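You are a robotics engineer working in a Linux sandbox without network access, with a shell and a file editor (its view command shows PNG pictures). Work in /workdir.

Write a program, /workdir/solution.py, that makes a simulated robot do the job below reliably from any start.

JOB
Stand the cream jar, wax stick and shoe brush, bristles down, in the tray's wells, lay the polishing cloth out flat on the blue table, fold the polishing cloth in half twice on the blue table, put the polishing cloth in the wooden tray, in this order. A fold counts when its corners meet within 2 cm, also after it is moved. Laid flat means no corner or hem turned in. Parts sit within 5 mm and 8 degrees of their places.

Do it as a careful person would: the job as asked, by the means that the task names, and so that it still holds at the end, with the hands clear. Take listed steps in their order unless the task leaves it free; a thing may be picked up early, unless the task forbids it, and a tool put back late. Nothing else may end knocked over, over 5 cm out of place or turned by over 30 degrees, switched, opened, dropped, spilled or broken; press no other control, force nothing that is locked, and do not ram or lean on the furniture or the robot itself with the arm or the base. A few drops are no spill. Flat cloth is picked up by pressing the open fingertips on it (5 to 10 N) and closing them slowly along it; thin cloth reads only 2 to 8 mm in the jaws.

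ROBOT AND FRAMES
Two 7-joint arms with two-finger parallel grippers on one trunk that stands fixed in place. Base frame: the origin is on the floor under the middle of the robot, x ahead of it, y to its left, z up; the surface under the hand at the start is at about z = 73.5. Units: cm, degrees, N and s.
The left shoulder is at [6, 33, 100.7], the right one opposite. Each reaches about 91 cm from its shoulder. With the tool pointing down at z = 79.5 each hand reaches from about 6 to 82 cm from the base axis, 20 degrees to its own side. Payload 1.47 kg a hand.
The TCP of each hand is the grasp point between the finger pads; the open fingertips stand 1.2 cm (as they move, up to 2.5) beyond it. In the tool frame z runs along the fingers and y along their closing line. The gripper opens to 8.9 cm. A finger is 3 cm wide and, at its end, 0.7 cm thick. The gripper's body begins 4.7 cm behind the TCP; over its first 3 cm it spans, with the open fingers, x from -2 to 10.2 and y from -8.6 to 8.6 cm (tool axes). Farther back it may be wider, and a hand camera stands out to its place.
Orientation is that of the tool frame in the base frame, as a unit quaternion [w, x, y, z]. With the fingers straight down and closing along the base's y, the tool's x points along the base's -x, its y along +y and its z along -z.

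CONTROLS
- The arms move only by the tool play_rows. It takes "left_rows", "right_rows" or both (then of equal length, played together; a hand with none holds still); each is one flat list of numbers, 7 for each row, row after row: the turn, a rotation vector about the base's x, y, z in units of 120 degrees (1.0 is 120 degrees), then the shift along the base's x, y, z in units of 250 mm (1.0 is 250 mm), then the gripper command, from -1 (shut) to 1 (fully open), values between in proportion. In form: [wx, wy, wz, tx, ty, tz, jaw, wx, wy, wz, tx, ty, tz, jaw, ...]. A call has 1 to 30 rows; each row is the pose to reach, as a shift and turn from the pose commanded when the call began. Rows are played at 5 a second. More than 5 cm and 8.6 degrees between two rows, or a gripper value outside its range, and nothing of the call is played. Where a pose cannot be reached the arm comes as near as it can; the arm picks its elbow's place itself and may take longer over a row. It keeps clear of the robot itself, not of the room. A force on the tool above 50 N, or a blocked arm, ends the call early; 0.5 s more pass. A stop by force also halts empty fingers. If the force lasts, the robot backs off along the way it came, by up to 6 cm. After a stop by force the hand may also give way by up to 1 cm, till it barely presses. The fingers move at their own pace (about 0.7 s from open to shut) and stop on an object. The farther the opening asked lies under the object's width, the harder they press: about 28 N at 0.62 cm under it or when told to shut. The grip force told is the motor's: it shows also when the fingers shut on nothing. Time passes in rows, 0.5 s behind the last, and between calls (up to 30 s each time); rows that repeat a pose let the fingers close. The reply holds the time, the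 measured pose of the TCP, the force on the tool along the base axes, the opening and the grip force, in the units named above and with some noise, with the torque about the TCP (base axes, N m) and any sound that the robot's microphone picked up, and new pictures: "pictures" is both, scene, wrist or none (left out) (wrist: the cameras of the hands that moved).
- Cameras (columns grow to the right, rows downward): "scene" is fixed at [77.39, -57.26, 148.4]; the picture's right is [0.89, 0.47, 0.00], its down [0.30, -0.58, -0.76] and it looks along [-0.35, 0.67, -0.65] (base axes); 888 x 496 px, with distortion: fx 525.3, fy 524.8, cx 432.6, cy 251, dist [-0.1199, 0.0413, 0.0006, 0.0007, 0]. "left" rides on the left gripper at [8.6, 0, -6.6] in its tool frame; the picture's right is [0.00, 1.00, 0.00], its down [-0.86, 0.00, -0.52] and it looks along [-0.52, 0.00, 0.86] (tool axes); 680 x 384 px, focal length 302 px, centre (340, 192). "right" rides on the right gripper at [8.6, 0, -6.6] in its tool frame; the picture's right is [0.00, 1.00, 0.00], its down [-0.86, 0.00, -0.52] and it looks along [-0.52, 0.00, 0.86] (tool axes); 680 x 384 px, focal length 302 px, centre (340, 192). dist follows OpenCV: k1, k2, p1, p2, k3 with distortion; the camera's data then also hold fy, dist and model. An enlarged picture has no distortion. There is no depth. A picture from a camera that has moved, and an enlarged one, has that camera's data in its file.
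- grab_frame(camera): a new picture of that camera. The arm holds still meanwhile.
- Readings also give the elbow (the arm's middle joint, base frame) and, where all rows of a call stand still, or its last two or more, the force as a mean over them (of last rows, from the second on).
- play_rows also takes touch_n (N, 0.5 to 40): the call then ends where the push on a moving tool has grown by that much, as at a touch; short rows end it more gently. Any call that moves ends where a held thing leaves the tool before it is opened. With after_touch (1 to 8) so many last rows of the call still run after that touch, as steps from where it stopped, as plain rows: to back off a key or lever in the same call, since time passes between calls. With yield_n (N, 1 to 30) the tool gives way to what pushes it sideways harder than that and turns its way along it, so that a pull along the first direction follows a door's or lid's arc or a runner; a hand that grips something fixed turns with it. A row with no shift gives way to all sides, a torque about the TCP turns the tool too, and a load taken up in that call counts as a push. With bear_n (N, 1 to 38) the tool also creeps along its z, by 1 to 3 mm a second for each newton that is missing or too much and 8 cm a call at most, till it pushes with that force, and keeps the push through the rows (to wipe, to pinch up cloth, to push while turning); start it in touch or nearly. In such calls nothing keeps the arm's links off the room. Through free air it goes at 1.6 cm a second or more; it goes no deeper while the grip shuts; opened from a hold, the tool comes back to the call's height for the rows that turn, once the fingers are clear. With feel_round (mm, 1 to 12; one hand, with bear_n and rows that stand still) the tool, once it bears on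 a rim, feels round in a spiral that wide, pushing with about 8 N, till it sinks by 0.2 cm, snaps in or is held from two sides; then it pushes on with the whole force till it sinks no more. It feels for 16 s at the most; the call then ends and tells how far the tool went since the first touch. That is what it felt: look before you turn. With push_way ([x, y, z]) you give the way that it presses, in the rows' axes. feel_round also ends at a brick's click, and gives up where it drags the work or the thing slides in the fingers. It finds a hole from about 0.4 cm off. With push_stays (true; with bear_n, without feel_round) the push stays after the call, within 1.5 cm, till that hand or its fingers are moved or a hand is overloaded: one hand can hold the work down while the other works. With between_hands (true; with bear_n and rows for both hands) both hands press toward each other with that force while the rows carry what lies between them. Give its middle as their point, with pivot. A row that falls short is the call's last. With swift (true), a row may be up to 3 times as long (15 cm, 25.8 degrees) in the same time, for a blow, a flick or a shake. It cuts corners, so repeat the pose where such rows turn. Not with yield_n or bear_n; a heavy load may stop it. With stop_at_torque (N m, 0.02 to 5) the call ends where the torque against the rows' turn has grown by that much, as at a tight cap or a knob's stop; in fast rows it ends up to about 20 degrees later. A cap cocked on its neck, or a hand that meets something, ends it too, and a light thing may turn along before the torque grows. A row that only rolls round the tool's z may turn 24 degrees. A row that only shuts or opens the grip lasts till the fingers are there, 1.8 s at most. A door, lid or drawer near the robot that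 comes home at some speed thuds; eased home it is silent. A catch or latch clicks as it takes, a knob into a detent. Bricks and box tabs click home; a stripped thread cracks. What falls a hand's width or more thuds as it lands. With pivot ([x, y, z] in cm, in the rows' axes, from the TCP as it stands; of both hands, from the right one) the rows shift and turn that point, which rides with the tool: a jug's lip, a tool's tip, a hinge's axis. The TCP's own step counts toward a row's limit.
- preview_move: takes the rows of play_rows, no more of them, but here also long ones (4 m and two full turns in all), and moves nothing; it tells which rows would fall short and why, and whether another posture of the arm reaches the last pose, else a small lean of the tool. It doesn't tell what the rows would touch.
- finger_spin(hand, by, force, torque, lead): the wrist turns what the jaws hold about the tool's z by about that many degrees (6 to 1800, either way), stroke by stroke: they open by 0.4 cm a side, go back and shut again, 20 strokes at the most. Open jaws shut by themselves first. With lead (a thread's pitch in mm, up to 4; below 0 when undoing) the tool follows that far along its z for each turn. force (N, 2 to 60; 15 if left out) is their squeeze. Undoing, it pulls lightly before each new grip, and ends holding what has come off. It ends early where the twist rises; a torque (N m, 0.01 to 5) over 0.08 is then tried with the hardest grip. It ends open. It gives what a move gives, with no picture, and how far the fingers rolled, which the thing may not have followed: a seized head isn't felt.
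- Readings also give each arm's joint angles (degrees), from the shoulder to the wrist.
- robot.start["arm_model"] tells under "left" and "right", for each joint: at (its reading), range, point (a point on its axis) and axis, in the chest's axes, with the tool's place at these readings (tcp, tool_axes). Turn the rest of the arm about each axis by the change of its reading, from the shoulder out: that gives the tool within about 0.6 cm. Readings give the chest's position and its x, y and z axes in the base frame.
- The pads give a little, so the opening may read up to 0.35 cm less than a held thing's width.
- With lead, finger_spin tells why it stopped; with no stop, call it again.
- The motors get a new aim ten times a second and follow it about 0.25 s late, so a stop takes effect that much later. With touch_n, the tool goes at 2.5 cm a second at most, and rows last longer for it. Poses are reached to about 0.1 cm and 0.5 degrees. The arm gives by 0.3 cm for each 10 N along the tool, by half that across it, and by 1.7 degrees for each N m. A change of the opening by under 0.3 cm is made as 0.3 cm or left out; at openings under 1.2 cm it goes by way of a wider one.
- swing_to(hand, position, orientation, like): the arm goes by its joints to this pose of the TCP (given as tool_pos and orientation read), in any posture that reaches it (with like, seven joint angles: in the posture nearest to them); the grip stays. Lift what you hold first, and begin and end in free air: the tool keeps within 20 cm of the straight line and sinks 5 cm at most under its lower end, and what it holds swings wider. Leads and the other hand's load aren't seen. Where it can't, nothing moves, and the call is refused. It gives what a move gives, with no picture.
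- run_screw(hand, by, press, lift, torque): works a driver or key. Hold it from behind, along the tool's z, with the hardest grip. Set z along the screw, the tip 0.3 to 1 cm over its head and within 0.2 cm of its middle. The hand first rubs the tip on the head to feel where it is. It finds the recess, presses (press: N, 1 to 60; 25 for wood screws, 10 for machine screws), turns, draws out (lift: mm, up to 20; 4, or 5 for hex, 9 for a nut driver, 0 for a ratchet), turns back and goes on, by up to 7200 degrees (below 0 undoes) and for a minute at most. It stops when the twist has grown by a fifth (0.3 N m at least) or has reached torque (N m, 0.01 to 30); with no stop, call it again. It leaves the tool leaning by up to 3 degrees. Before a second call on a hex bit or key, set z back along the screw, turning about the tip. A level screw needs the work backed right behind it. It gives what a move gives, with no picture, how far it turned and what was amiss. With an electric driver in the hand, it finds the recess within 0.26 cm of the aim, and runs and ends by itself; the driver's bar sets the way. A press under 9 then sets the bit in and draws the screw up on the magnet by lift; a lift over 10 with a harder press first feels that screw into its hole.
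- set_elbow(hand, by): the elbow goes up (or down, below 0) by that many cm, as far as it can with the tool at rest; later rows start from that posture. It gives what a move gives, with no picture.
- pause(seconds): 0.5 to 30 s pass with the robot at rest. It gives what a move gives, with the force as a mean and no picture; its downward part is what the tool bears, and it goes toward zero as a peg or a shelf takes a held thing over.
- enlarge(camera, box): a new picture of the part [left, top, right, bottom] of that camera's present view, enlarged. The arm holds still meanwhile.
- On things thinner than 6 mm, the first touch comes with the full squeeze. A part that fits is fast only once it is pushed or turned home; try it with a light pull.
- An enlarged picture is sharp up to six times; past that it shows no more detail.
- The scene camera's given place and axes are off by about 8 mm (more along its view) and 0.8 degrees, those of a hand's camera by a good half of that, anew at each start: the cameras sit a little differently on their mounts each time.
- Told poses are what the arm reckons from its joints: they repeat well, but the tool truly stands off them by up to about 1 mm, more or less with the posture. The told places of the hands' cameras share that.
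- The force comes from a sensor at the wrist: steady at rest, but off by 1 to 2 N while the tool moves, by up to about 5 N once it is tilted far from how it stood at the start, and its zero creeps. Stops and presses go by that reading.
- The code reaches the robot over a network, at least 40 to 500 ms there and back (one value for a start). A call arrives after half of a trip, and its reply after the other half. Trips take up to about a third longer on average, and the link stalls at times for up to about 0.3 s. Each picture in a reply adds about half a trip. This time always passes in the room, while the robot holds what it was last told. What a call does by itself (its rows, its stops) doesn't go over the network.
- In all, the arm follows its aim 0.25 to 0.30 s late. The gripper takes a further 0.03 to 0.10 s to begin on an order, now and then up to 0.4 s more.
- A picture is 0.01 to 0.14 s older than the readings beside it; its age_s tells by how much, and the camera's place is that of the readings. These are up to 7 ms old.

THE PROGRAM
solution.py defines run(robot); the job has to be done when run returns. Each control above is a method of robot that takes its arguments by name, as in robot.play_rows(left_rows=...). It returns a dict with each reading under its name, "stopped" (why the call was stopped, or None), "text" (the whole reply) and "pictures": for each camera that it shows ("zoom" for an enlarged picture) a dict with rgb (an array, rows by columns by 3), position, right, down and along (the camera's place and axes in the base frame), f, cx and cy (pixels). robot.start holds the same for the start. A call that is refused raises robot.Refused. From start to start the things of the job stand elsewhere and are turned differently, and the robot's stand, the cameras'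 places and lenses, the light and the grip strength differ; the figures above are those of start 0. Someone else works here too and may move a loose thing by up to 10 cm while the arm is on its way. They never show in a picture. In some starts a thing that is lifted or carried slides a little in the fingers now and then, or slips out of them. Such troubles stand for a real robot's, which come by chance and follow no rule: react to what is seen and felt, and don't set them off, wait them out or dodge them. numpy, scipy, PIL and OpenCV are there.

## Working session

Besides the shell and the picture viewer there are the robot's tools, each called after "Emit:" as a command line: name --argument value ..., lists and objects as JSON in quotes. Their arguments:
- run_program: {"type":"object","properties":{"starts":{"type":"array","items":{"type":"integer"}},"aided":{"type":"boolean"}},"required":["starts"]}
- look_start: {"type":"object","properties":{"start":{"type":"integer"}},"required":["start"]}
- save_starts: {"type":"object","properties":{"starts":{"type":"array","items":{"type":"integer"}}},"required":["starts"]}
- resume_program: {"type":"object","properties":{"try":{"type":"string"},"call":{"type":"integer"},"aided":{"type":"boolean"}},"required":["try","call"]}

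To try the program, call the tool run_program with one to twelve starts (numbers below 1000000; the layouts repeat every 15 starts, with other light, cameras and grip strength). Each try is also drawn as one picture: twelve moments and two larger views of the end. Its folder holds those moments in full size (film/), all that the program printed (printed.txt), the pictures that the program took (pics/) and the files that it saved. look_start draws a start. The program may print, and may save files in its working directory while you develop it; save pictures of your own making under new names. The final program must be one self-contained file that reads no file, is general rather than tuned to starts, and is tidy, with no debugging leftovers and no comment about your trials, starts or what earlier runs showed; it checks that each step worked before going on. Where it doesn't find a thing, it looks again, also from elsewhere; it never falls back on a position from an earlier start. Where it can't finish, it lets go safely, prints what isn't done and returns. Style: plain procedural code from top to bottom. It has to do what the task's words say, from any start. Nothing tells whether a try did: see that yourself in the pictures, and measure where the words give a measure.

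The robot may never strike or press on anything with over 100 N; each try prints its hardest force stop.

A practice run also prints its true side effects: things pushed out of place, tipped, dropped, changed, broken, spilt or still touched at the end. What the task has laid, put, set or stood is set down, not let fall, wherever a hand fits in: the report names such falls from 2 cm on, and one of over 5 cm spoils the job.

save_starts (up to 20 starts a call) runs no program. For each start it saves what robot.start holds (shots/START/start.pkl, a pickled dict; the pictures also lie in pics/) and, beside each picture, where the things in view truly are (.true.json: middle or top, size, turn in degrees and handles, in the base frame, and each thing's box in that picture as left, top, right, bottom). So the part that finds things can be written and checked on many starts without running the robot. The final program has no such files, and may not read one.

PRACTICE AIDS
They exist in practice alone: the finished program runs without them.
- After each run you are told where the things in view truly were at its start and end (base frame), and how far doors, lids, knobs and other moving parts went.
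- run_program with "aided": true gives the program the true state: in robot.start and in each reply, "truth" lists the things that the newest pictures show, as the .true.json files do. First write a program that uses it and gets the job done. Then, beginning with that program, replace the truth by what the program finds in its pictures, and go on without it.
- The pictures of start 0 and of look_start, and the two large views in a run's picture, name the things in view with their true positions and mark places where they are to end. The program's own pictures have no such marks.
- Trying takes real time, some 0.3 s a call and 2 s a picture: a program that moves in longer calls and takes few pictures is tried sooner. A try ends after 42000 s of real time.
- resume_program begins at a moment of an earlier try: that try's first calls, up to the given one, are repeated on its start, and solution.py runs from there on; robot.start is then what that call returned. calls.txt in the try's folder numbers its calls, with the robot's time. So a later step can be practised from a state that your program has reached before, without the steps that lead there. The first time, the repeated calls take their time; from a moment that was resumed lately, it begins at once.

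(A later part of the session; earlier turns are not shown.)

View /workdir/tmp/a.png

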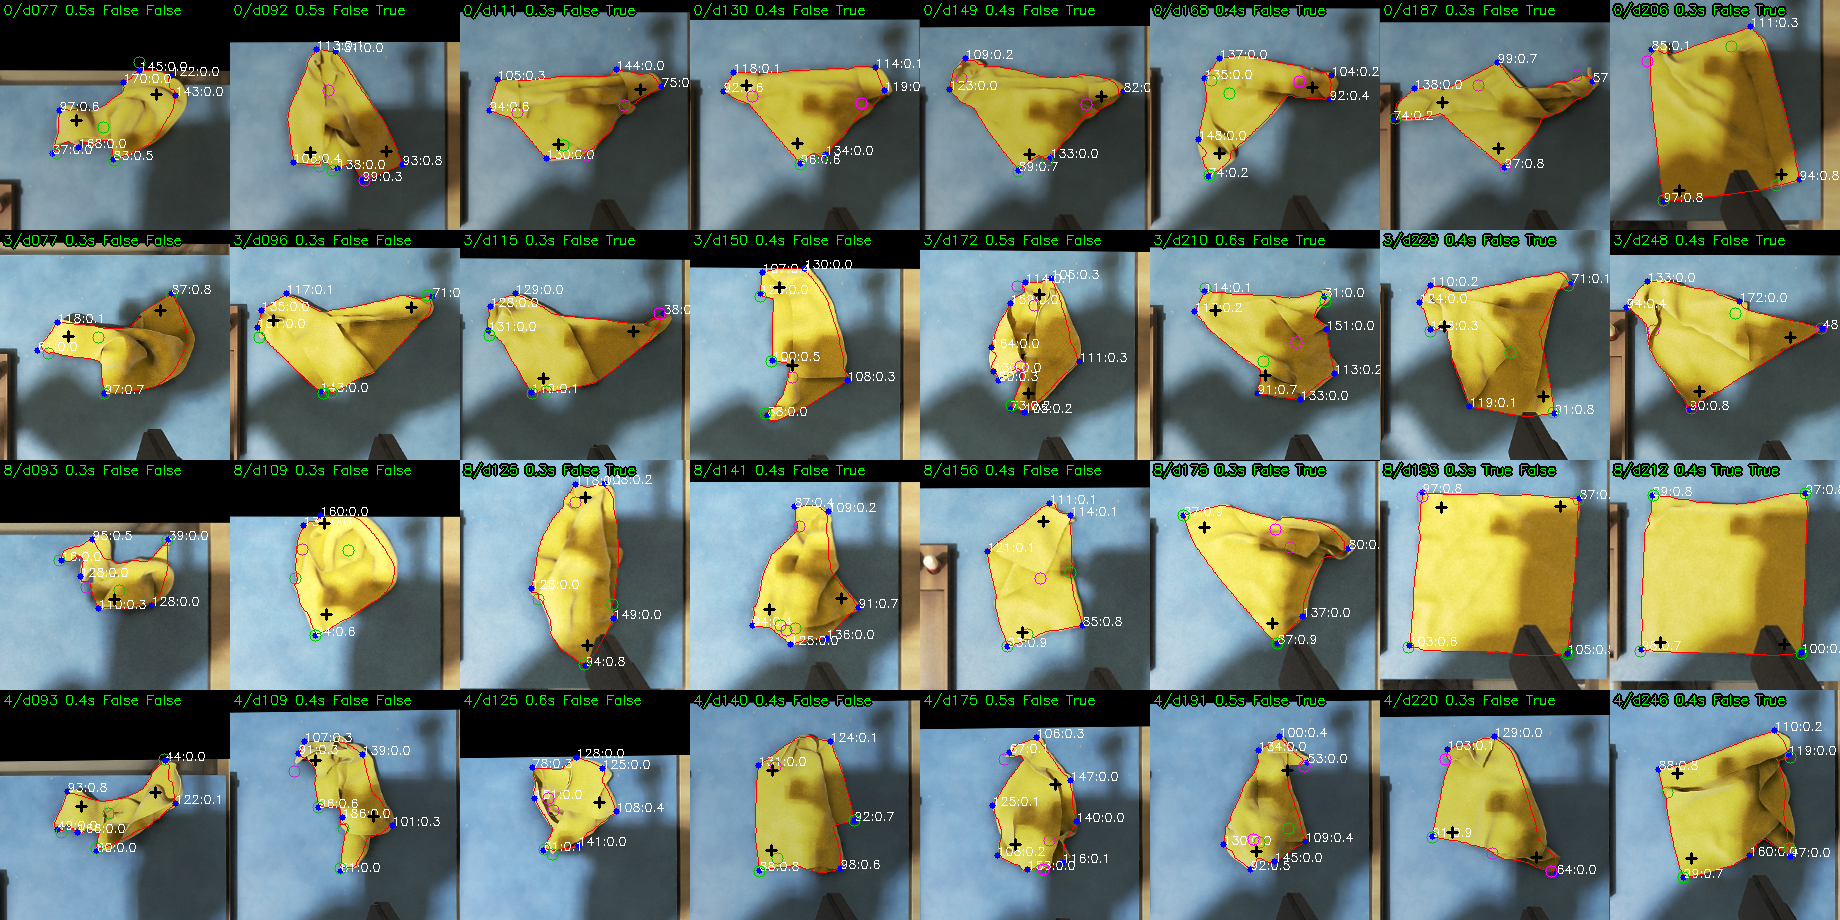

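```bash
cd /workdir && ls && wc -l src/* && cat src/a_core.py
```

```text
build.py
dev.py
exp.py
lg.sh
mont.py
old
pics
runs
shots
sol_lib.py
solution.py
src
start0
t_b8.py
t_br.py
t_cal.py
t_ch.py
t_cl.py
t_col.py
t_d.py
t_it.py
t_it2.py
t_jar.py
t_ov.py
t_p.py
t_plan.py
t_s.py
t_x.py
tmp
v.py
v2.py
x1.py
x_head.py
xlib.py
  314 src/a_core.py
  391 src/b_vision.py
  355 src/c_items.py
   67 src/d_cloth.py
  294 src/e_spread.py
   59 src/f_fold.py
   26 src/y_main.py
 1506 total
"""Stand the jar, wax stick and brush in the tray; spread, fold and stow the cloth.

Lengths are in cm and angles in degrees, in the robot's base frame.  A hand pose is
(position, heading of the tool's x axis, lean), where the lean is a horizontal vector
that tells which way and by how many degrees the fingers point off the vertical.
"""
import re
from itertools import islice, product

import cv2
import numpy as np
from scipy import ndimage
from scipy.optimize import least_squares
from scipy.spatial.distance import cdist
from scipy.spatial.transform import Rotation
import time, pickle  #DBG
np.set_printoptions(precision=2, suppress=True, linewidth=200)  #DBG

HANDS = ("left", "right")
OTHER = {"left": "right", "right": "left"}
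SIDE = {"left": 1.0, "right": -1.0}
SHOULDER = {"left": np.array([6.0, 33.0, 100.7]), "right": np.array([6.0, -33.0, 100.7])}
ARM_LENGTH, WRIST_BACK, WRIST_ASIDE = 64.9, 24.7, 7.6
FULL_OPEN = 8.89
CAMERA_IN_TOOL = np.array([8.6, 0.0, -6.6])
CAMERA_PITCH = 31.0
UP = np.array([0.0, 0.0, 1.0])

TRAY_SIZE, TRAY_HEIGHT, TRAY_FLOOR = (27.0, 20.0), 2.6, 0.6
BAY_MIDDLE, BAY_SIZE = np.array([-3.5, 0.0]), 18.8
WELLS = {"cream jar": np.array([9.75, -3.05]), "wax stick": np.array([9.75, -7.8]),
         "shoe brush": np.array([9.75, 4.75])}
CLOTH_SIZE = 30.0

S = {}
LOG = [None]  #DBG
def note(*a):  #DBG
    if LOG[0] is None: LOG[0] = open('log.txt', 'w'); LOG.append(time.time())  #DBG
    print('[%.0f/%.0f #%d]' % (S.get('now', {}).get('t', 0), time.time() - LOG[1], S.get('calls', 0)), *[round(float(x), 2) if isinstance(x, (float, np.floating)) else x for x in a], file=LOG[0], flush=True)  #DBG
def tr(name, key=None):  #DBG
    for t in S.get('truth', []):  #DBG
        if t['name'] == name and (key is None or key in t): return t if key is None else t[key]  #DBG


# ---------------------------------------------------------------- geometry

def unit(v):
    v = np.asarray(v, float)
    return v / np.maximum(np.linalg.norm(v, axis=-1, keepdims=True), 1e-9)


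def length(v):
    return np.linalg.norm(v, axis=-1)


def way(angle):
    return np.array([np.cos(np.radians(angle)), np.sin(np.radians(angle))])


def angle_of(v):
    return float(np.degrees(np.arctan2(v[1], v[0])))


def nearest_turn(angle, to, period=360.0):
    return angle + period * round((to - angle) / period)


def at_height(xy, height):
    """The point at this height over the table."""
    return np.array([xy[0], xy[1], S["z"] + height])


def about(axis, angle):
    return Rotation.from_rotvec(np.radians(angle) * np.asarray(axis, float)).as_matrix()


def rectangle(middle, size):
    return np.asarray(middle) + np.array([[-1, -1], [1, -1], [1, 1], [-1, 1]]) * np.asarray(size) / 2


def circle(middle, radius, count=24):
    return np.asarray(middle) + radius * way(np.arange(count) * 360 / count).T


def lathe(*rings):
    return np.vstack([np.c_[circle((0, 0), radius, 20), np.full(20, z)] for radius, z in rings])


def tool_axes(heading, lean):
    leaning = Rotation.from_rotvec(np.radians([lean[1], -lean[0], 0.0])).as_matrix()
    return leaning @ about(UP, heading) @ np.diag([1.0, -1.0, -1.0])


def heading_and_lean(axes, near):
    z = axes[:, 2]
    lean = unit(z[:2]) * np.degrees(np.arctan2(length(z[:2]), -z[2]))
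    x = Rotation.from_rotvec(np.radians([-lean[1], lean[0], 0.0])).apply(axes[:, 0])
    return nearest_turn(angle_of(x), near), lean


def pose(position, heading, lean=(0.0, 0.0)):
    return np.array(position, float), float(heading), np.array(lean, float)


def shifted(hand_pose, by):
    return pose(hand_pose[0] + by, hand_pose[1], hand_pose[2])


def tip_length(opening):
    """How far the fingertips stand beyond the TCP."""
    return float(np.interp(opening, [0, 1.5, 3, 5, 7, 8.9], [2.45, 2.5, 2.47, 2.3, 1.87, 1.25]))


def outward(hand, point):
    return angle_of(np.asarray(point)[:2] - SHOULDER[hand][:2])


def spare_reach(hand, hand_pose):
    """How much arm length is left at this pose; below zero it is out of reach."""
    position, heading, lean = hand_pose
    if abs(heading - outward(hand, position)) > 158:
        return -99.0
    z = tool_axes(heading, lean)[:, 2]
    arm = position - WRIST_BACK * z - SHOULDER[hand]
    along = arm @ z
    return ARM_LENGTH - np.hypot(along, length(arm - along * z) - WRIST_ASIDE)


def reaching(hand, position, heading, lean=(0.0, 0.0), spare=1.0):
    """This pose, with the fingers leaning outward as far as is needed to reach it."""
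    for extra in range(0, 60, 2):
        candidate = pose(position, heading, np.array(lean) + extra * way(outward(hand, position)))
        if spare_reach(hand, candidate) >= spare:
            break
    return candidate


# ---------------------------------------------------------------- room for the hand

def finger_points(width):
    tip = tip_length(width)
    return np.array([[x, side * (width / 2 + y), tip - back] for side in (-1, 1) for x in (-1.5, 0, 1.5)
                     for back, thick in ((0, 0.7), (1.5, 1.1), (3, 1.5), (5, 2.2)) for y in (0, thick)])


def body_points(width):
    knuckles = [[x, y * (width / 2 + 4.2), -4.7] for x in (-2, 2) for y in (-1, -0.6, 0, 0.6, 1)]
    camera = [[x, y, z] for x in (6, 8, 10.2) for y in (-4.7, -2.3, 0, 2.3, 4.7) for z in (-4.7, -8)]
    return np.vstack([knuckles, camera, lathe((5.6, -8.0), (5.6, -15.0), (5.6, -25.0))[::2]])


def in_base(points, hand_pose):
    return hand_pose[0] + points @ tool_axes(*hand_pose[1:]).T


def intrusions(points):
    """How deep each point is in the space kept for things behind, left of and right of the table."""
    x, y, height = points[:, 0], points[:, 1], points[:, 2] - S["z"]
    (_, right), (far, left) = S["table"]
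    return np.array([np.minimum(x - far, 2.0 * (height - 18.5)),
                     np.minimum(y - left - 5.5, 8.0 + 1.5 * np.maximum(x - far + 26.0, 0.0) - height),
                     np.minimum(right - 4.0 - y, 14.0 - height)])


def kept_clear(hand_pose, width):
    """This pose, pushed back toward the table as far as the hand intrudes on the surroundings."""
    if S["table"] is None:
        return hand_pose
    behind, left, right = np.maximum(intrusions(in_base(body_points(width), hand_pose)).max(1), 0.0)
    return shifted(hand_pose, [-behind, right - left, 0.0])


# ---------------------------------------------------------------- motion

def tcp(hand):
    return np.array(S["now"][hand + "_tool_pos"], float)


def axes_now(hand):
    w, x, y, z = S["now"][hand + "_orientation"]
    return Rotation.from_quat([x, y, z, w]).as_matrix()


def pose_now(hand):
    roll = SIDE[hand] * S["now"][hand + "_joint angles"][6]
    return pose(tcp(hand), *heading_and_lean(axes_now(hand), outward(hand, tcp(hand)) + roll))


def opening(hand):
    return float(S["now"][hand + "_grip_width"])


def force(hand):
    return np.array(S["now"][hand + "_ft_force"], float)


def jaw_command(width):
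    return float(np.clip(2 * width / FULL_OPEN - 1, -1, 1))


def play(rows, **options):
    """Play rows for one or both hands; tells whether the call was stopped early."""
    flat = {hand + "_rows": [float(v) for row in own for v in row] for hand, own in rows.items()}
    S["now"] = S["robot"].play_rows(pictures="none", **flat, **options)
    S['calls'] = S.get('calls', 0) + 1; S['truth'] = S['now'].get('truth', [])  #DBG
    for l in S['now']['text'].split('\n'):  #DBG
        if not l.startswith(('t:', 'left_', 'right_', 'chest')) and 'joints allow' not in l and 'as much as was asked' not in l and 'stops so far' not in l: note('   !!', l[:230])  #DBG
    return bool(S["now"]["stopped"])


def spaced(paths, step):
    """The hands' paths with poses put in between, in step with each other and near enough to be rows."""
    track = {hand: [pose_now(hand)] for hand in paths}
    for leg in zip(*paths.values()):
        starts = [own[-1] for own in track.values()]
        count = max(max(length(b[0] - a[0]) / step, np.hypot(b[1] - a[1], length(b[2] - a[2])) / 7.8)
                    for a, b in zip(starts, leg))
        count = max(1, int(np.ceil(count - 1e-6)))
        for own, a, b in zip(track.values(), starts, leg):
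            own += [tuple(u + (v - u) * (i + 1) / count for u, v in zip(a, b)) for i in range(count)]
    return track


def rows_to(hand, poses):
    """The rows that take this hand from where it is through these poses."""
    origin, back = tcp(hand), axes_now(hand).T
    return [[*Rotation.from_matrix(tool_axes(heading, lean) @ back).as_rotvec(degrees=True) / 120,
             *(position - origin) / 25, jaw_command(S["width"][hand])] for position, heading, lean in poses]


def reachable(paths):
    """Whether the arms can follow these paths together."""
    rows = {hand + "_rows": np.ravel(rows_to(hand, poses)).tolist() for hand, poses in paths.items()}
    try:
        text = S["robot"].preview_move(**rows)["text"]
    except S["robot"].Refused:
        note('preview refused')  #DBG
        return False
    if "fall short" in text: note('preview', text[:150].replace('\n', ' '))  #DBG
    return "fall short" not in text


def move(paths, step=4.0, widths=None, settle=1, **options):
    """Take each hand through its list of poses, in step; tells whether it was stopped."""
    S["width"].update(widths or {})
    ahead = {hand: [kept_clear(own, S["width"][hand]) for own in poses[1:] + poses[-1:] * settle]
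             for hand, poses in spaced(paths, step).items()}
    shortfalls = 0
    while all(ahead.values()):
        track = spaced(ahead, min(step + 0.5, 4.9))
        if play({hand: rows_to(hand, poses[1:31]) for hand, poses in track.items()}, **options):
            return True
        short = re.search(r"out of reach.*?row (\d+)", S["now"]["text"])
        shortfalls += short is not None
        if shortfalls > 3:
            return True
        ahead = {hand: poses[31 if short is None else int(short[1]) + 1:] for hand, poses in track.items()}
    return False


def unwind(hand):
    """Bring the arm back to its first posture if its shoulder has wound far from it; the tool stays."""
    if np.abs(np.subtract(S["now"][hand + "_joint angles"], S["posture"][hand]))[[0, 2]].max() > 55:
        note('unwind', hand, S["now"][hand + "_joint angles"], S["posture"][hand])  #DBG
        try:
            S["now"] = S["robot"].swing_to(hand=hand, position=tcp(hand).tolist(), like=S["posture"][hand],
                                           orientation=S["now"][hand + "_orientation"])
        except S["robot"].Refused:
            note('unwind refused')  #DBG
            pass


def go(hand, *poses, width=None, **options):
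    return move({hand: list(poses)}, widths=None if width is None else {hand: width}, **options)


def set_jaws(widths, rows=1, wait=2, **options):
    """Open or shut the fingers over so many rows, with the hands at rest."""
    ramp = {hand: np.linspace(opening(hand), width, rows + 1)[1:] for hand, width in widths.items()}
    S["width"].update(widths)
    return play({hand: [[0] * 6 + [jaw_command(w)] for w in [*own, *[own[-1]] * wait]]
                 for hand, own in ramp.items()}, **options)


def touch_down(hand, depth, push=3.0, step=0.3):
    """Lower the hand by at most this depth; tells whether it met something."""
    return go(hand, shifted(pose_now(hand), -depth * UP), step=step, settle=0, touch_n=push)


def parked(hand):
    return pose([36.0, SIDE[hand] * 47.0 - 5.0, S["z"] + 32.0], SIDE[hand] * 10.0)


def raised(hand, height):
    """The present pose, lifted to at least this height over the table."""
    position, heading, lean = pose_now(hand)
    return reaching(hand, at_height(position, max(height, position[2] - S["z"])), heading, lean, spare=0.3)


def park(*hands):
    hands = [hand for hand in hands if length(tcp(hand) - parked(hand)[0]) > 2]
    if hands:
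        move({hand: [raised(hand, 18.0), parked(hand)] for hand in hands}, step=4.8, settle=0)


def approach(hand, target, height):
    """A path to this pose that keeps at this height over the table on its way."""
    over = reaching(hand, at_height(target[0], max(height, target[0][2] - S["z"])), *target[1:], spare=0.3)
    return [raised(hand, height), over, target]


def travel(targets, widths=None, height=14.0):
    """Bring empty hands to these poses, keeping above the things on the table."""
    return move({hand: approach(hand, target, height) for hand, target in targets.items()}, step=4.8, widths=widths)
```

```bash
cd /workdir && cat src/d_cloth.py src/e_spread.py
```

```text
# ---------------------------------------------------------------- seeing the cloth

def tray_mask(picture):
    corners = rectangle((0, 0), np.array(TRAY_SIZE) + 1.0)
    return hull_mask(picture, np.vstack([on_tray(corners, 0.0), on_tray(corners, 6.5)]))


def cloth_outline(pictures, height=0.2):
    """The outline of the cloth on the table, anticlockwise, with a point every 0.2 cm; or None."""
    grid = map_points(S["table"][0] - 4, S["table"][1] + 4, 0.1, height)
    inside, seen = True, False
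    for picture in pictures:
        pixels = project(picture, grid)
        shown = sample(picture["clear"], pixels) > 0.99
        plain = over_table(grid, -1.5) & (sample(tray_mask(picture), pixels) < 0.01)
        cloth = np.where(plain, sample(colours(picture)["not blue"], pixels), sample(picture["cloth"], pixels))
        inside = inside & (~shown | (cloth > 0.5))
        seen = seen | shown
    mask = cv2.morphologyEx((inside & seen).astype(np.uint8), cv2.MORPH_OPEN, np.ones((3, 3), np.uint8))
    mask = cv2.morphologyEx(mask, cv2.MORPH_CLOSE, cv2.getStructuringElement(cv2.MORPH_ELLIPSE, (13, 13)))
    contours = cv2.findContours(mask, cv2.RETR_EXTERNAL, cv2.CHAIN_APPROX_NONE)[0]
    contour = max(contours, key=cv2.contourArea, default=None)
    if contour is None or cv2.contourArea(contour) < 3000:
        return None
    points = ndimage.gaussian_filter1d(grid[contour[:, 0, 1], contour[:, 0, 0], :2], 1.5, axis=0, mode="wrap")
    points = points if area(points) > 0 else points[::-1]
    run = np.append(0, np.cumsum(length(np.roll(points, -1, 0) - points)))
    return np.stack([np.interp(np.arange(0, run[-1], 0.2), run[:-1], own, period=run[-1]) for own in points.T], 1)


def cross(a, b):
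    return a[..., 0] * b[..., 1] - a[..., 1] * b[..., 0]


def area(polygon):
    return cross(polygon, np.roll(polygon, -1, 0)).sum() / 2


def straight_run(points):
    """How far these outline points go on nearly straight, in cm."""
    for count in range(10, min(len(points), 170), 3):
        aside = cross(points[3:count] - points[3], unit(points[count] - points[3]))
        if np.abs(aside).max() > 0.15 + 0.008 * count:
            break
    return 0.2 * count


def outline_corners(line):
    """The outline's jutting points, each with its tip, the ways of its two legs and how like a corner it is."""
    before, after = unit(np.roll(line, 10, 0) - line), unit(np.roll(line, -10, 0) - line)
    bend = 180 - np.degrees(np.arctan2(cross(after, before), (after * before).sum(1))) % 360
    corners = []
    for index in np.flatnonzero((bend == ndimage.maximum_filter1d(bend, 17, mode="wrap")) & (bend > 30)):
        ahead = np.roll(line, -index, 0)
        sides = ahead, np.roll(ahead[::-1], 1, 0)
        legs = [unit(side[12:18].mean(0) - side[3:9].mean(0)) for side in sides]
        angle = np.degrees(np.arctan2(cross(*legs), legs[0] @ legs[1])) % 360
        starts = [side[3:9].mean(0) for side in sides]
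        tip = starts[0] + legs[0] * cross(starts[1] - starts[0], legs[1]) / max(cross(*legs), 0.2)
        runs = [straight_run(side) for side in sides]
        likeness = (np.exp(-((angle - 88) / 22) ** 2) * np.exp(-(length(tip - line[index]) / 0.7) ** 2)
                    * np.prod(np.clip(np.array(runs) / 8, 0, 1) ** 0.5))
        corners.append({"index": index, "tip": tip if length(tip - line[index]) < 1 else line[index], "legs": legs,
                        "angle": angle, "runs": runs, "likeness": likeness})
    return corners


# ---------------------------------------------------------------- handling the cloth

PINCH_WIDTH = 4.0
ONE_LAYER, TWO_LAYERS = 0.17, 0.41


def lane():
    """The y of the middle of the free table beside the tray."""
    (_, right), (_, left) = S["table"]
    sides = on_tray(rectangle((0, 0), TRAY_SIZE))[:, 1]
    return (right + sides.min()) / 2 if sides.min() - right > left - sides.max() else (left + sides.max()) / 2


def look_at_cloth(middle=None):
    """Pictures from both hands, looking down on the free part of the table."""
    middle = np.array([57.0, lane()] if middle is None else middle)
    views = {hand: reaching(hand, *view_pose(middle + [-5.0, SIDE[hand] * 13.0], 40.0)) for hand in HANDS}
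    move({hand: [raised(hand, 12.0), views[hand]] for hand in HANDS}, step=4.8,
         widths=dict.fromkeys(HANDS, FULL_OPEN), settle=2)
    for hand in HANDS:
        unwind(hand)
    pictures = [take_picture(hand) for hand in HANDS]
    note('LOOK', cloth_truth())  #DBG
    return pictures
def cloth_truth():  #DBG
    t = tr('polishing cloth')  #DBG
    return (t['own_corners'], t['lies_open'], t['top_z']) if t else None  #DBG
def snap(tag):  #DBG
    S['truth'] = S['robot'].grab_frame(camera='scene').get('truth', []); note('snap', tag, cloth_truth(), *[(tcp(h), opening(h)) for h in HANDS])  #DBG
def dump(tag, **k):  #DBG
    pickle.dump({'S': {k: v for k, v in S.items() if k not in ('robot', 'now')}, **{a: [{x: y for x, y in p.items() if x in ('hand', 'width', 'rgb', 'f', 'centre', 'told_place', 'told_axes')} for p in b] if a == 'pictures' else b for a, b in k.items()}}, open('d%03d_%s.pkl' % (S['calls'], tag), 'wb'))  #DBG


def has_moved(line, picture):
    """Whether this picture shows bare table where the cloth's rim should be."""
    rim = line + unit(np.roll(line, -5, 0) - np.roll(line, 5, 0))[:, ::-1] * [-0.8, 0.8]
    pixels = project(picture, np.c_[rim, np.full(len(rim), S["z"] + 0.2)])
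    bare = sample(colours(picture)["blue"], pixels).sum() / max(sample(picture["clear"], pixels).sum(), 30)
    note('bare', bare)  #DBG
    return bare > 0.2


def pinch_pose(spot, heading, pitch=0.0, width=PINCH_WIDTH):
    """The pose at which the fingertips rest on the table at this spot."""
    lean = pitch * way(heading)
    axes = tool_axes(heading, lean)
    return pose(at_height(spot, 0.0) - tip_length(width) * axes[:, 2] + 1.2 * np.sign(pitch) * axes[:, 0], heading, lean)


def hand_points(hand_pose, width=PINCH_WIDTH):
    return in_base(np.vstack([finger_points(width), body_points(width)]), hand_pose)


def pinch_options(line, corner):
    """For each hand the poses that pinch the cloth near an outline's corner, each with its cost."""
    cell, options = 0.1, {hand: [] for hand in HANDS}
    mask = cv2.fillPoly(np.zeros((200, 200), np.uint8), [np.int32(np.round((line - corner["tip"]) / cell)) + 100], 1)
    depth = cell * ndimage.distance_transform_edt(mask)
    offsets = np.mgrid[-6.4:6.5:0.2, -6.4:6.5:0.2].reshape(2, -1).T
    offsets = offsets[over_table(corner["tip"] + offsets, -2.5)]
    for heading in angle_of(corner["legs"][0]) + np.arange(0, 360, 15):
        tips = rectangle((0, 0), (1.8, PINCH_WIDTH + 1.2)) @ about(UP, heading)[:2, :2].T
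        fitting = offsets[sample(depth, (offsets[:, None] + tips) / cell + 100).min(1) >= 0.6]
        for hand in HANDS if len(fitting) else ():
            offset, own = fitting[np.argmin(length(fitting))], nearest_turn(heading, outward(hand, corner["tip"]))
            for pitch in sorted(range(-25, 26, 5), key=abs):
                hand_pose = pinch_pose(corner["tip"] + offset, own, pitch)
                cost = strain(hand, hand_pose) + abs(pitch) / 8 + length(offset) / 2
                if cost < np.inf and clearance(hand_points(hand_pose), None) > 0.4:
                    options[hand].append((cost, hand_pose))
                    break
    return options


def rub(widths, slides, push):
    """Open or shut the pressed fingertips slowly, the hands sliding along by so much per cm of opening."""
    rows = {}
    for hand, slide in slides.items():
        start = opening(hand)
        rows[hand] = [[0, 0, 0, *(np.append(slide, 0.0) * (start - w) / 2
                                  + (tip_length(w) - tip_length(start) - push) * UP) / 25, jaw_command(w)]
                      for w in [widths[0], *widths, widths[-1], widths[-1]]]
    S["width"].update(dict.fromkeys(slides, widths[-1]))
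    play(rows)


def inward(hand):
    """The way from the outer finger to the one that is nearer the cloth's middle; zero if they are alike."""
    return S["inner"][hand] * way(pose_now(hand)[1] + 90)


def hover_over(hand, grasp):
    return reaching(hand, *shifted(grasp, 7.0 * UP), spare=0.3)


def pinch(grasps, line, width=PINCH_WIDTH, least=ONE_LAYER):
    """Press the open fingertips on the cloth and close them; gives the hands that then hold it."""
    travel({hand: hover_over(hand, own) for hand, own in grasps.items()}, dict.fromkeys(grasps, width), height=10.0)
    if has_moved(line, take_picture(next(iter(grasps)))):
        return []
    holding = []
    for attempt in range(3):
        aims = {hand: shifted(own, 0.5 * attempt * np.append(unit(line.mean(0) - own[0][:2]), 0.0))
                for hand, own in grasps.items() if hand not in holding}
        move({hand: [shifted(own, 1.2 * UP)] for hand, own in aims.items()}, step=0.5, settle=0, touch_n=6.0,
             widths=dict.fromkeys(aims, width))
        for hand, own in aims.items():
            go(hand, shifted(own, -0.5 * UP), step=0.25, settle=0, touch_n=3.0)
            S["inner"][hand] = np.clip(1.5 * unit(line.mean(0) - own[0][:2]) @ way(own[1] + 90), -1, 1)
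        note('touched', *[(tcp(h) - aims[h][0], force(h)[2]) for h in aims])  #DBG
        rub(np.linspace(width, 0.0, int(width / 0.45)), {hand: inward(hand) for hand in aims}, 0.42)
        note('closed', *[(opening(h), S['now'][h + '_grip_force'], force(h)[2]) for h in aims])  #DBG
        move({hand: [shifted(pose_now(hand), 1.5 * UP)] for hand in aims}, step=0.75)
        note('lifted', *[(h, opening(h)) for h in aims])  #DBG
        holding = [hand for hand in grasps if opening(hand) >= least]
        if len(holding) == len(grasps):
            break
        release([hand for hand in grasps if hand not in holding])
    return holding


def release(hands):
    """Set the pinched cloth down and rub the pinched ridge flat with the opening fingertips."""
    for hand in hands:
        touch_down(hand, tcp(hand)[2] - S["z"] - tip_length(0.0) + 0.2, push=2.5, step=0.25)
    rub([0.0, *np.linspace(1.0, PINCH_WIDTH + 1.0, 8)], {hand: inward(hand) for hand in hands}, 0.15)
    move({hand: [raised(hand, 8.0)] for hand in hands}, step=2.0, settle=0)


def tip_pose(hand, xy, height, heading, lean=(0.0, 0.0)):
    """The pose with the shut fingertips at this place, leaning outward if need be."""
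    tip = at_height(xy, height)
    _, _, lean = reaching(hand, tip - tip_length(0.0) * tool_axes(heading, lean)[:, 2], heading, lean, spare=0.8)
    return pose(tip - tip_length(0.0) * tool_axes(heading, lean)[:, 2], heading, lean)


# ---------------------------------------------------------------- laying the cloth out
# A lay is a list of stations: how far the fingertips are beyond the table's near edge, how far each hand is
# to its own side of where it would be in the lane, and how high.

LAY_BY_ONE = [(12.0, -6.0, 39.0), (4.0, -11.0, 39.0), (6.0, -10.0, 34.0), (23.0, 2.0, 14.0), (37.0, 12.0, 1.5)]
LAY_OVER_EDGE = [(10.0, 0.0, 33.0), (-5.0, 0.0, 33.0), (-5.0, 0.0, 15.0), (6.0, 0.0, 9.0), (24.0, 0.0, 4.0),
                 (32.0, 0.0, 1.2)]
LAY_TOWARD = [(38.0, 0.0, 33.0), (42.0, 0.0, 31.0), (38.0, 0.0, 25.0), (24.0, 0.0, 11.0), (13.0, 0.0, 3.5),
              (5.5, 0.0, 1.2)]


def along_lane(stations, gap, headings):
    """The hands' paths through these stations, side by side at this gap."""
    return {hand: [tip_pose(hand, (S["table"][0][0] + x, lane() + SIDE[hand] * (gap / 2 + aside)), height, heading)
                   for x, aside, height in stations] for hand, heading in headings.items()}


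def side_by_side(grasps):
    """The gap between these grasps, and their headings once the hands have turned to stand side by side."""
    if len(grasps) == 1:
        return 0.0, {hand: float(np.clip(own[1], -60, 60)) for hand, own in grasps.items()}
    between = (grasps["left"][0] - grasps["right"][0])[:2]
    return length(between), {hand: own[1] + nearest_turn(90.0 - angle_of(between), 0.0) for hand, own in grasps.items()}


def lifted_off(grasps):
    by = [min(0.0, 60.0 - np.mean([own[0][0] for own in grasps.values()])) / 2, 0.0, 14.0]
    return {hand: reaching(hand, *shifted(own, by)) for hand, own in grasps.items()}


def hang_and_lay(hands, stations):
    """Lift the pinched cloth till it hangs free, draw it taut and lay it out through these stations."""
    grasps = {hand: pose_now(hand) for hand in hands}
    gap, headings = side_by_side(grasps)
    stopped = (move({hand: [own] for hand, own in lifted_off(grasps).items()}, step=3.0, settle=0)
               or move(along_lane(stations[:1], gap, headings), step=3.0))
    if len(hands) == 2 and not stopped:
        move(along_lane(stations[:1], 34.0, headings), step=0.25, settle=0, touch_n=2.0)
        gap = side_by_side({hand: pose_now(hand) for hand in hands})[0] - 0.5
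        note('taut', gap, opening('left'), opening('right'))  #DBG
    stopped = stopped or move(along_lane(stations, gap, headings), step=2.5)
    holding = [hand for hand in hands if opening(hand) > 0.1]
    if stopped and len(hands) == 2 and holding:
        set_jaws({OTHER[holding[0]]: PINCH_WIDTH})
        park(OTHER[holding[0]])
        hang_and_lay(holding[:1], LAY_BY_ONE)
    elif holding:
        release(holding)


def pinch_places(line):
    """The outline's most promising corners, and the ends of the straight edges that run from the best of them."""
    places = sorted(outline_corners(line), key=lambda corner: -corner["likeness"] + corner["angle"] / 500)[:7]
    for corner, k in product(places[:3], (0, 1)):
        index = (corner["index"] + (1 - 2 * k) * int(corner["runs"][k] / 0.2 - 10)) % len(line)
        if corner["runs"][k] > 15 and min(length(line[index] - place["tip"]) for place in places) > 3:
            places.append({"tip": line[index], "legs": [corner["legs"][k]] * 2, "runs": [0.0, 0.0],
                           "angle": 180.0, "likeness": 0.0})
    for place in places:
        place["trust"] = 0.3 if any(length(place["tip"] - spot) < 8 for spot in S["doubtful"]) else 1.0
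        place["odds"] = place["trust"] * place["likeness"]
        place["worth"] = 5 * place["odds"] + place["trust"] * np.clip((150 - place["angle"]) / 40, 0, 1.5)
        place["options"] = pinch_options(line, place)
    return places


def on_edge(corner, place):
    """The odds that this place lies on the cloth's edge that runs from this corner."""
    between = place["tip"] - corner["tip"]
    return corner["odds"] * any(leg @ unit(between) > 0.93 and run > 0.8 * length(between) - 1
                                for leg, run in zip(corner["legs"], corner["runs"]))


def pinch_choices(line):
    """Ways to pinch the cloth, by how much they promise to open it: grasps, whether they hold a whole side
    and whether the cloth lies beyond the hands."""
    places = pinch_places(line)
    choices = [(place["worth"] - cost - 7, {hand: own}, False, False) for place, hand in product(places, HANDS)
               for cost, own in sorted(place["options"][hand], key=lambda option: option[0])[:1]]
    for a, b in product(places, places):
        between = a["tip"] - b["tip"]
        span, turn = length(between), nearest_turn(90.0 - angle_of(between), 0.0)
        if span < 13 or abs(turn) > 110 or max(a["trust"], b["trust"]) < 1:
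            continue
        side = 26.5 < span < 31.5 and min(on_edge(a, b), on_edge(b, a)) > 0.3
        beyond = cross(line.mean(0) - b["tip"], between) > 0
        worth = (a["worth"] + b["worth"] + 6 * (on_edge(a, b) + on_edge(b, a)) * min(1.0, span / 27)
                 + (0.5 + 4 * side) * (not beyond) - max(0.0, span - 31) - abs(turn) / 90)
        options = [sorted(((cost + (0.3 + 4 * side) * abs(way(own[1] + turn)[1]) + max(0.0, abs(own[1] + turn) - 100) / 5, own)
                           for cost, own in place["options"][hand]), key=lambda option: option[0])[:8]
                   for hand, place in zip(HANDS, (a, b))]
        pairs = sorted(((worth - left_cost - right_cost, {"left": left, "right": right}, side, beyond)
                        for (left_cost, left), (right_cost, right) in product(*options)), key=lambda pair: -pair[0])
        apart = (pair for pair in pairs if cdist(*map(hand_points, pair[1].values())).min() > 2.5)
        choices += islice(apart, 2)
    note('choices', *[(round(c[0], 1), [(o[0][:2].round(), round(o[1])) for o in c[1].values()], c[2], c[3]) for c in sorted(choices, key=lambda choice: -choice[0])[:1]])  #DBG
    return [choice[1:] for choice in sorted(choices, key=lambda choice: -choice[0])]


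def can_lay(grasps, stations):
    """Whether the arms can reach these grasps and lay the cloth from them, with the idle one out of the way."""
    lifted, laying = lifted_off(grasps), along_lane(stations, *side_by_side(grasps))
    paths = {hand: [*approach(hand, hover_over(hand, own), 10.0), own, lifted[hand], *laying[hand]]
             for hand, own in grasps.items()}
    park(*[hand for hand in HANDS if hand not in grasps])
    return reachable({hand: [kept_clear(own, PINCH_WIDTH) for own in poses] for hand, poses in paths.items()})


def flat_corners(line):
    """The cloth's four corners if it lies out flat, with nothing turned in; else None."""
    corners = [corner for corner in outline_corners(line) if corner["angle"] < 150]
    tips = np.array([corner["tip"] for corner in corners])
    sides = length(tips - np.roll(tips, 1, 0))
    note('square', sides, area(line), [round(c['angle']) for c in corners], [round(float(length(c['tip'] - line[c['index']])), 2) for c in corners])  #DBG
    if len(corners) != 4 or max(corner["angle"] for corner in corners) > 112:
        return None
    return tips if sides.min() > CLOTH_SIZE - 1.9 and area(line) > 0.93 * CLOTH_SIZE ** 2 else None


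def spread_cloth():
    """Hang and lay the cloth till it lies flat; gives its outline, or None."""
    middle, lays = (66.0, lane()), []
    for _ in range(12):
        pictures = look_at_cloth(middle)
        middle = None
        line = cloth_outline(pictures)
        if line is None:
            continue
        if flat_corners(line) is not None:
            dump('flat', pictures=pictures, line=line, truth=cloth_truth())  #DBG
            return line
        for grasps, side, beyond in pinch_choices(line)[:15]:
            toward = side and beyond and lays[-1:] != [LAY_TOWARD]
            stations = LAY_BY_ONE if len(grasps) == 1 else LAY_TOWARD if toward else LAY_OVER_EDGE
            if can_lay(grasps, stations):
                break
        else:
            continue
        dump('spread', pictures=pictures, line=line, grasps=grasps, truth=cloth_truth())  #DBG
        holding = pinch(grasps, line)
        if not holding:
            continue
        doubled = [hand for hand in holding if opening(hand) > TWO_LAYERS]
        if side and (doubled or len(holding) == 1) and not S["doubtful"]:
            S["doubtful"] = [own[0][:2] for hand, own in grasps.items() if hand in doubled or hand not in holding]
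            release(holding)
            continue
        if len(holding) == 1:
            park(OTHER[holding[0]])
            stations = LAY_BY_ONE
        note('LAY', stations[0], side, beyond, doubled)  #DBG
        hang_and_lay(holding, stations)
        S["doubtful"] = [tcp(hand)[:2] for hand in holding
                         if hand in doubled or not side or len(holding) == 1 or (beyond and not toward)]
        lays.append(stations)
    return None
```

```bash
cd /workdir && cat src/f_fold.py src/y_main.py x_head.py build.py lg.sh t_d.py
```

```text
# ---------------------------------------------------------------- folding

def look(tag):  #DBG
    P = look_at_cloth(); line = cloth_outline(P); dump(tag, pictures=P, line=line, truth=cloth_truth())  #DBG
    c = np.array(cloth_truth()[0]); b = box_of(line); note(tag, area(line), 'box', length(b - np.roll(b, 1, 0))[:2], 'DIST', [round(float(length(c[i] - c[j])), 1) for i, j in ((0, 1), (1, 2), (2, 3), (3, 0), (0, 2), (1, 3))])  #DBG
    return line  #DBG


def ordered(corners):
    """The corners of an anticlockwise outline, beginning with the near right one."""
    corners = corners if area(corners) > 0 else corners[::-1]
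    return np.roll(corners, -np.argmin(corners.sum(1)), 0)


def box_of(line):
    return ordered(cv2.boxPoints(cv2.minAreaRect(line.astype(np.float32))).astype(float))


def fold(line, ends, headings, goal, forward, tilt, width, least):
    """Pinch both ends of the crease, lift till the halves hang together, and lay them down with the crease
    leading, to end at the goal."""
    across = unit(ends["left"] - ends["right"])
    turn = nearest_turn(angle_of(forward) + 90.0 - angle_of(across), 0.0, 180.0)
    grasps = {hand: pinch_pose(ends[hand] - SIDE[hand] * 2.0 * across, headings[hand] - turn, width=width) for hand in HANDS}
    holding = pinch(grasps, line, width, least)
    if len(holding) < 2:
        if holding:
            release(holding)
        return False
    half = length(tcp("left") - tcp("right")) / 2 * way(angle_of(across) + turn)
    move({hand: [shifted(pose_now(hand), 6.0 * UP)] for hand in HANDS}, step=2.0, settle=0)
    stations = [(19.0, 17.0, 0.0), (17.0, 13.0, 0.25), (11.0, 8.0, 0.6), (3.0, 2.5, 1.0), (0.0, 1.2, 1.0)]
    paths = {hand: [tip_pose(hand, goal - back * forward + SIDE[hand] * half, height, headings[hand], -share * tilt * forward)
                    for back, height, share in stations] for hand in HANDS}
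    move({hand: [tip_pose(hand, (tcp(hand)[:2] * 2 + paths[hand][0][0][:2]) / 3, 17.0, headings[hand]), paths[hand][0]]
          for hand in HANDS}, step=2.0, settle=2)
    snap('fold hung')  #DBG
    move(paths, step=1.5)
    snap('fold held')  #DBG
    set_jaws(dict.fromkeys(HANDS, 2.5), wait=1)
    move({hand: [shifted(pose_now(hand), np.append(4.0 * forward, 1.0)),
                 shifted(pose_now(hand), np.append(5.0 * forward, 7.0))] for hand in HANDS}, step=1.0, settle=0)
    return True


def first_fold(line):
    near_right, far_right, far_left, near_left = ordered(flat_corners(line))
    ends = {"left": (near_left + near_right) / 2, "right": (far_left + far_right) / 2}
    return fold(line, ends, dict.fromkeys(HANDS, 0.0), np.array([S["table"][0][0] + 18.0, lane() + 6.0]), way(90.0),
                25.0, PINCH_WIDTH, ONE_LAYER)


def second_fold(line):
    near_right, far_right, far_left, near_left = box_of(line)
    ends = {"left": (near_left + far_left) / 2, "right": (near_right + far_right) / 2}
    return fold(line, ends, {hand: SIDE[hand] * 90.0 for hand in HANDS}, np.array([S["table"][0][0] + 13.0, lane()]),
                way(180.0), 35.0, 4.5, TWO_LAYERS)


# ---------------------------------------------------------------- the job

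def begin(robot):
    S.update(robot=robot, now=robot.start, z=73.5, width=dict.fromkeys(HANDS, FULL_OPEN), frames={}, stood=[],
             table=None, misses=[], inner={}, posture={}, doubtful=[],
             mount=dict.fromkeys(HANDS, np.zeros(6)), cast=dict.fromkeys(HANDS, np.zeros(2)))


def run(robot):
    begin(robot)
    if not survey():
        print("Not done: the blue table or the tray was not found.")
        return
    for name in THINGS:
        if not stand_in_well(name):
            print("Not done:", name)
    pickle.dump({k: v for k, v in S.items() if k not in ('robot', 'now')}, open('state.pkl', 'wb'))  #DBG
    line = spread_cloth()
    if line is not None:
        first_fold(line)
        line = look('fold1')
        second_fold(line)
        look('fold2')
    pickle.dump({k: v for k, v in S.items() if k not in ('robot', 'now')}, open('state.pkl', 'wb'))  #DBG
def resume(robot, run):
    begin(robot)
    S.update(pickle.load(open('/workdir/runs/%s/state.pkl' % run, 'rb')))
    S['now'] = robot.pause(seconds=0.5); S['calls'] = 0; S['inner'] = {}; S['doubtful'] = []
    S['width'] = {h: (opening(h) if opening(h) > 1 else 0.0) for h in HANDS}
import sys,glob,re
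parts=sorted(glob.glob('src/[a-y]_*.py'))
mode=sys.argv[1] if len(sys.argv)>1 else 'dbg'
txt=''.join(open(p).read() for p in parts)
open('sol_lib.py','w').write(txt)
if mode=='final':
    txt=''.join(l for l in txt.splitlines(True) if not l.rstrip().endswith('#DBG'))
    txt=re.sub(r'\n{4,}','\n\n\n',txt)
elif mode!='dbg': txt+='\n\n'+open(mode).read()
open('solution.py','w').write(txt)
compile(txt,'solution.py','exec')
#!/bin/bash
sed 's/array//g; s/np.float64//g; s/[()]//g; s/  */ /g; s/\[ /[/g; s/ ,/,/g' runs/$1/log.txt | cut -c1-${2:-260}
from t_cl import *
import pickle,os
SZ=int(os.environ.get("SZ",190)); NC=int(os.environ.get("NC",10))
def loadd(f):
    d=pickle.load(open(f,'rb')); S.update(d['S'])
    P=[prepare({'rgb':p['rgb'],'f':p['f'],'cx':p['centre'][0]+.5,'cy':p['centre'][1]+.5,'position':p['told_place'],'right':p['told_axes'][0],'down':p['told_axes'][1],'along':p['told_axes'][2]},p['hand'],p['width']) for p in d['pictures']]
    return d,P
if __name__=='__main__':
    ims=[];lab=[]
    for run in sys.argv[1:]:
        for f in sorted(glob.glob(f'runs/{run}/d*.pkl')):
            d,P=loadd(f); line=d.get('line')
            if line is None: continue
            ims.append(draw(P,line,outline_corners(line),d['truth'][0] if d.get('truth') else None,span=42,size=SZ,marks=[g[0] for g in (d.get('grasps') or {}).values()])); lab.append(f[14:-11]+' %.0f %s'%(area(line),d['truth'][1] if d.get('truth') else ''))
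        while len(ims)%NC: ims.append(np.zeros((SZ,SZ,3),'u1')); lab.append('')
    mont(ims,NC,'tmp/a.png',1,lab)
```

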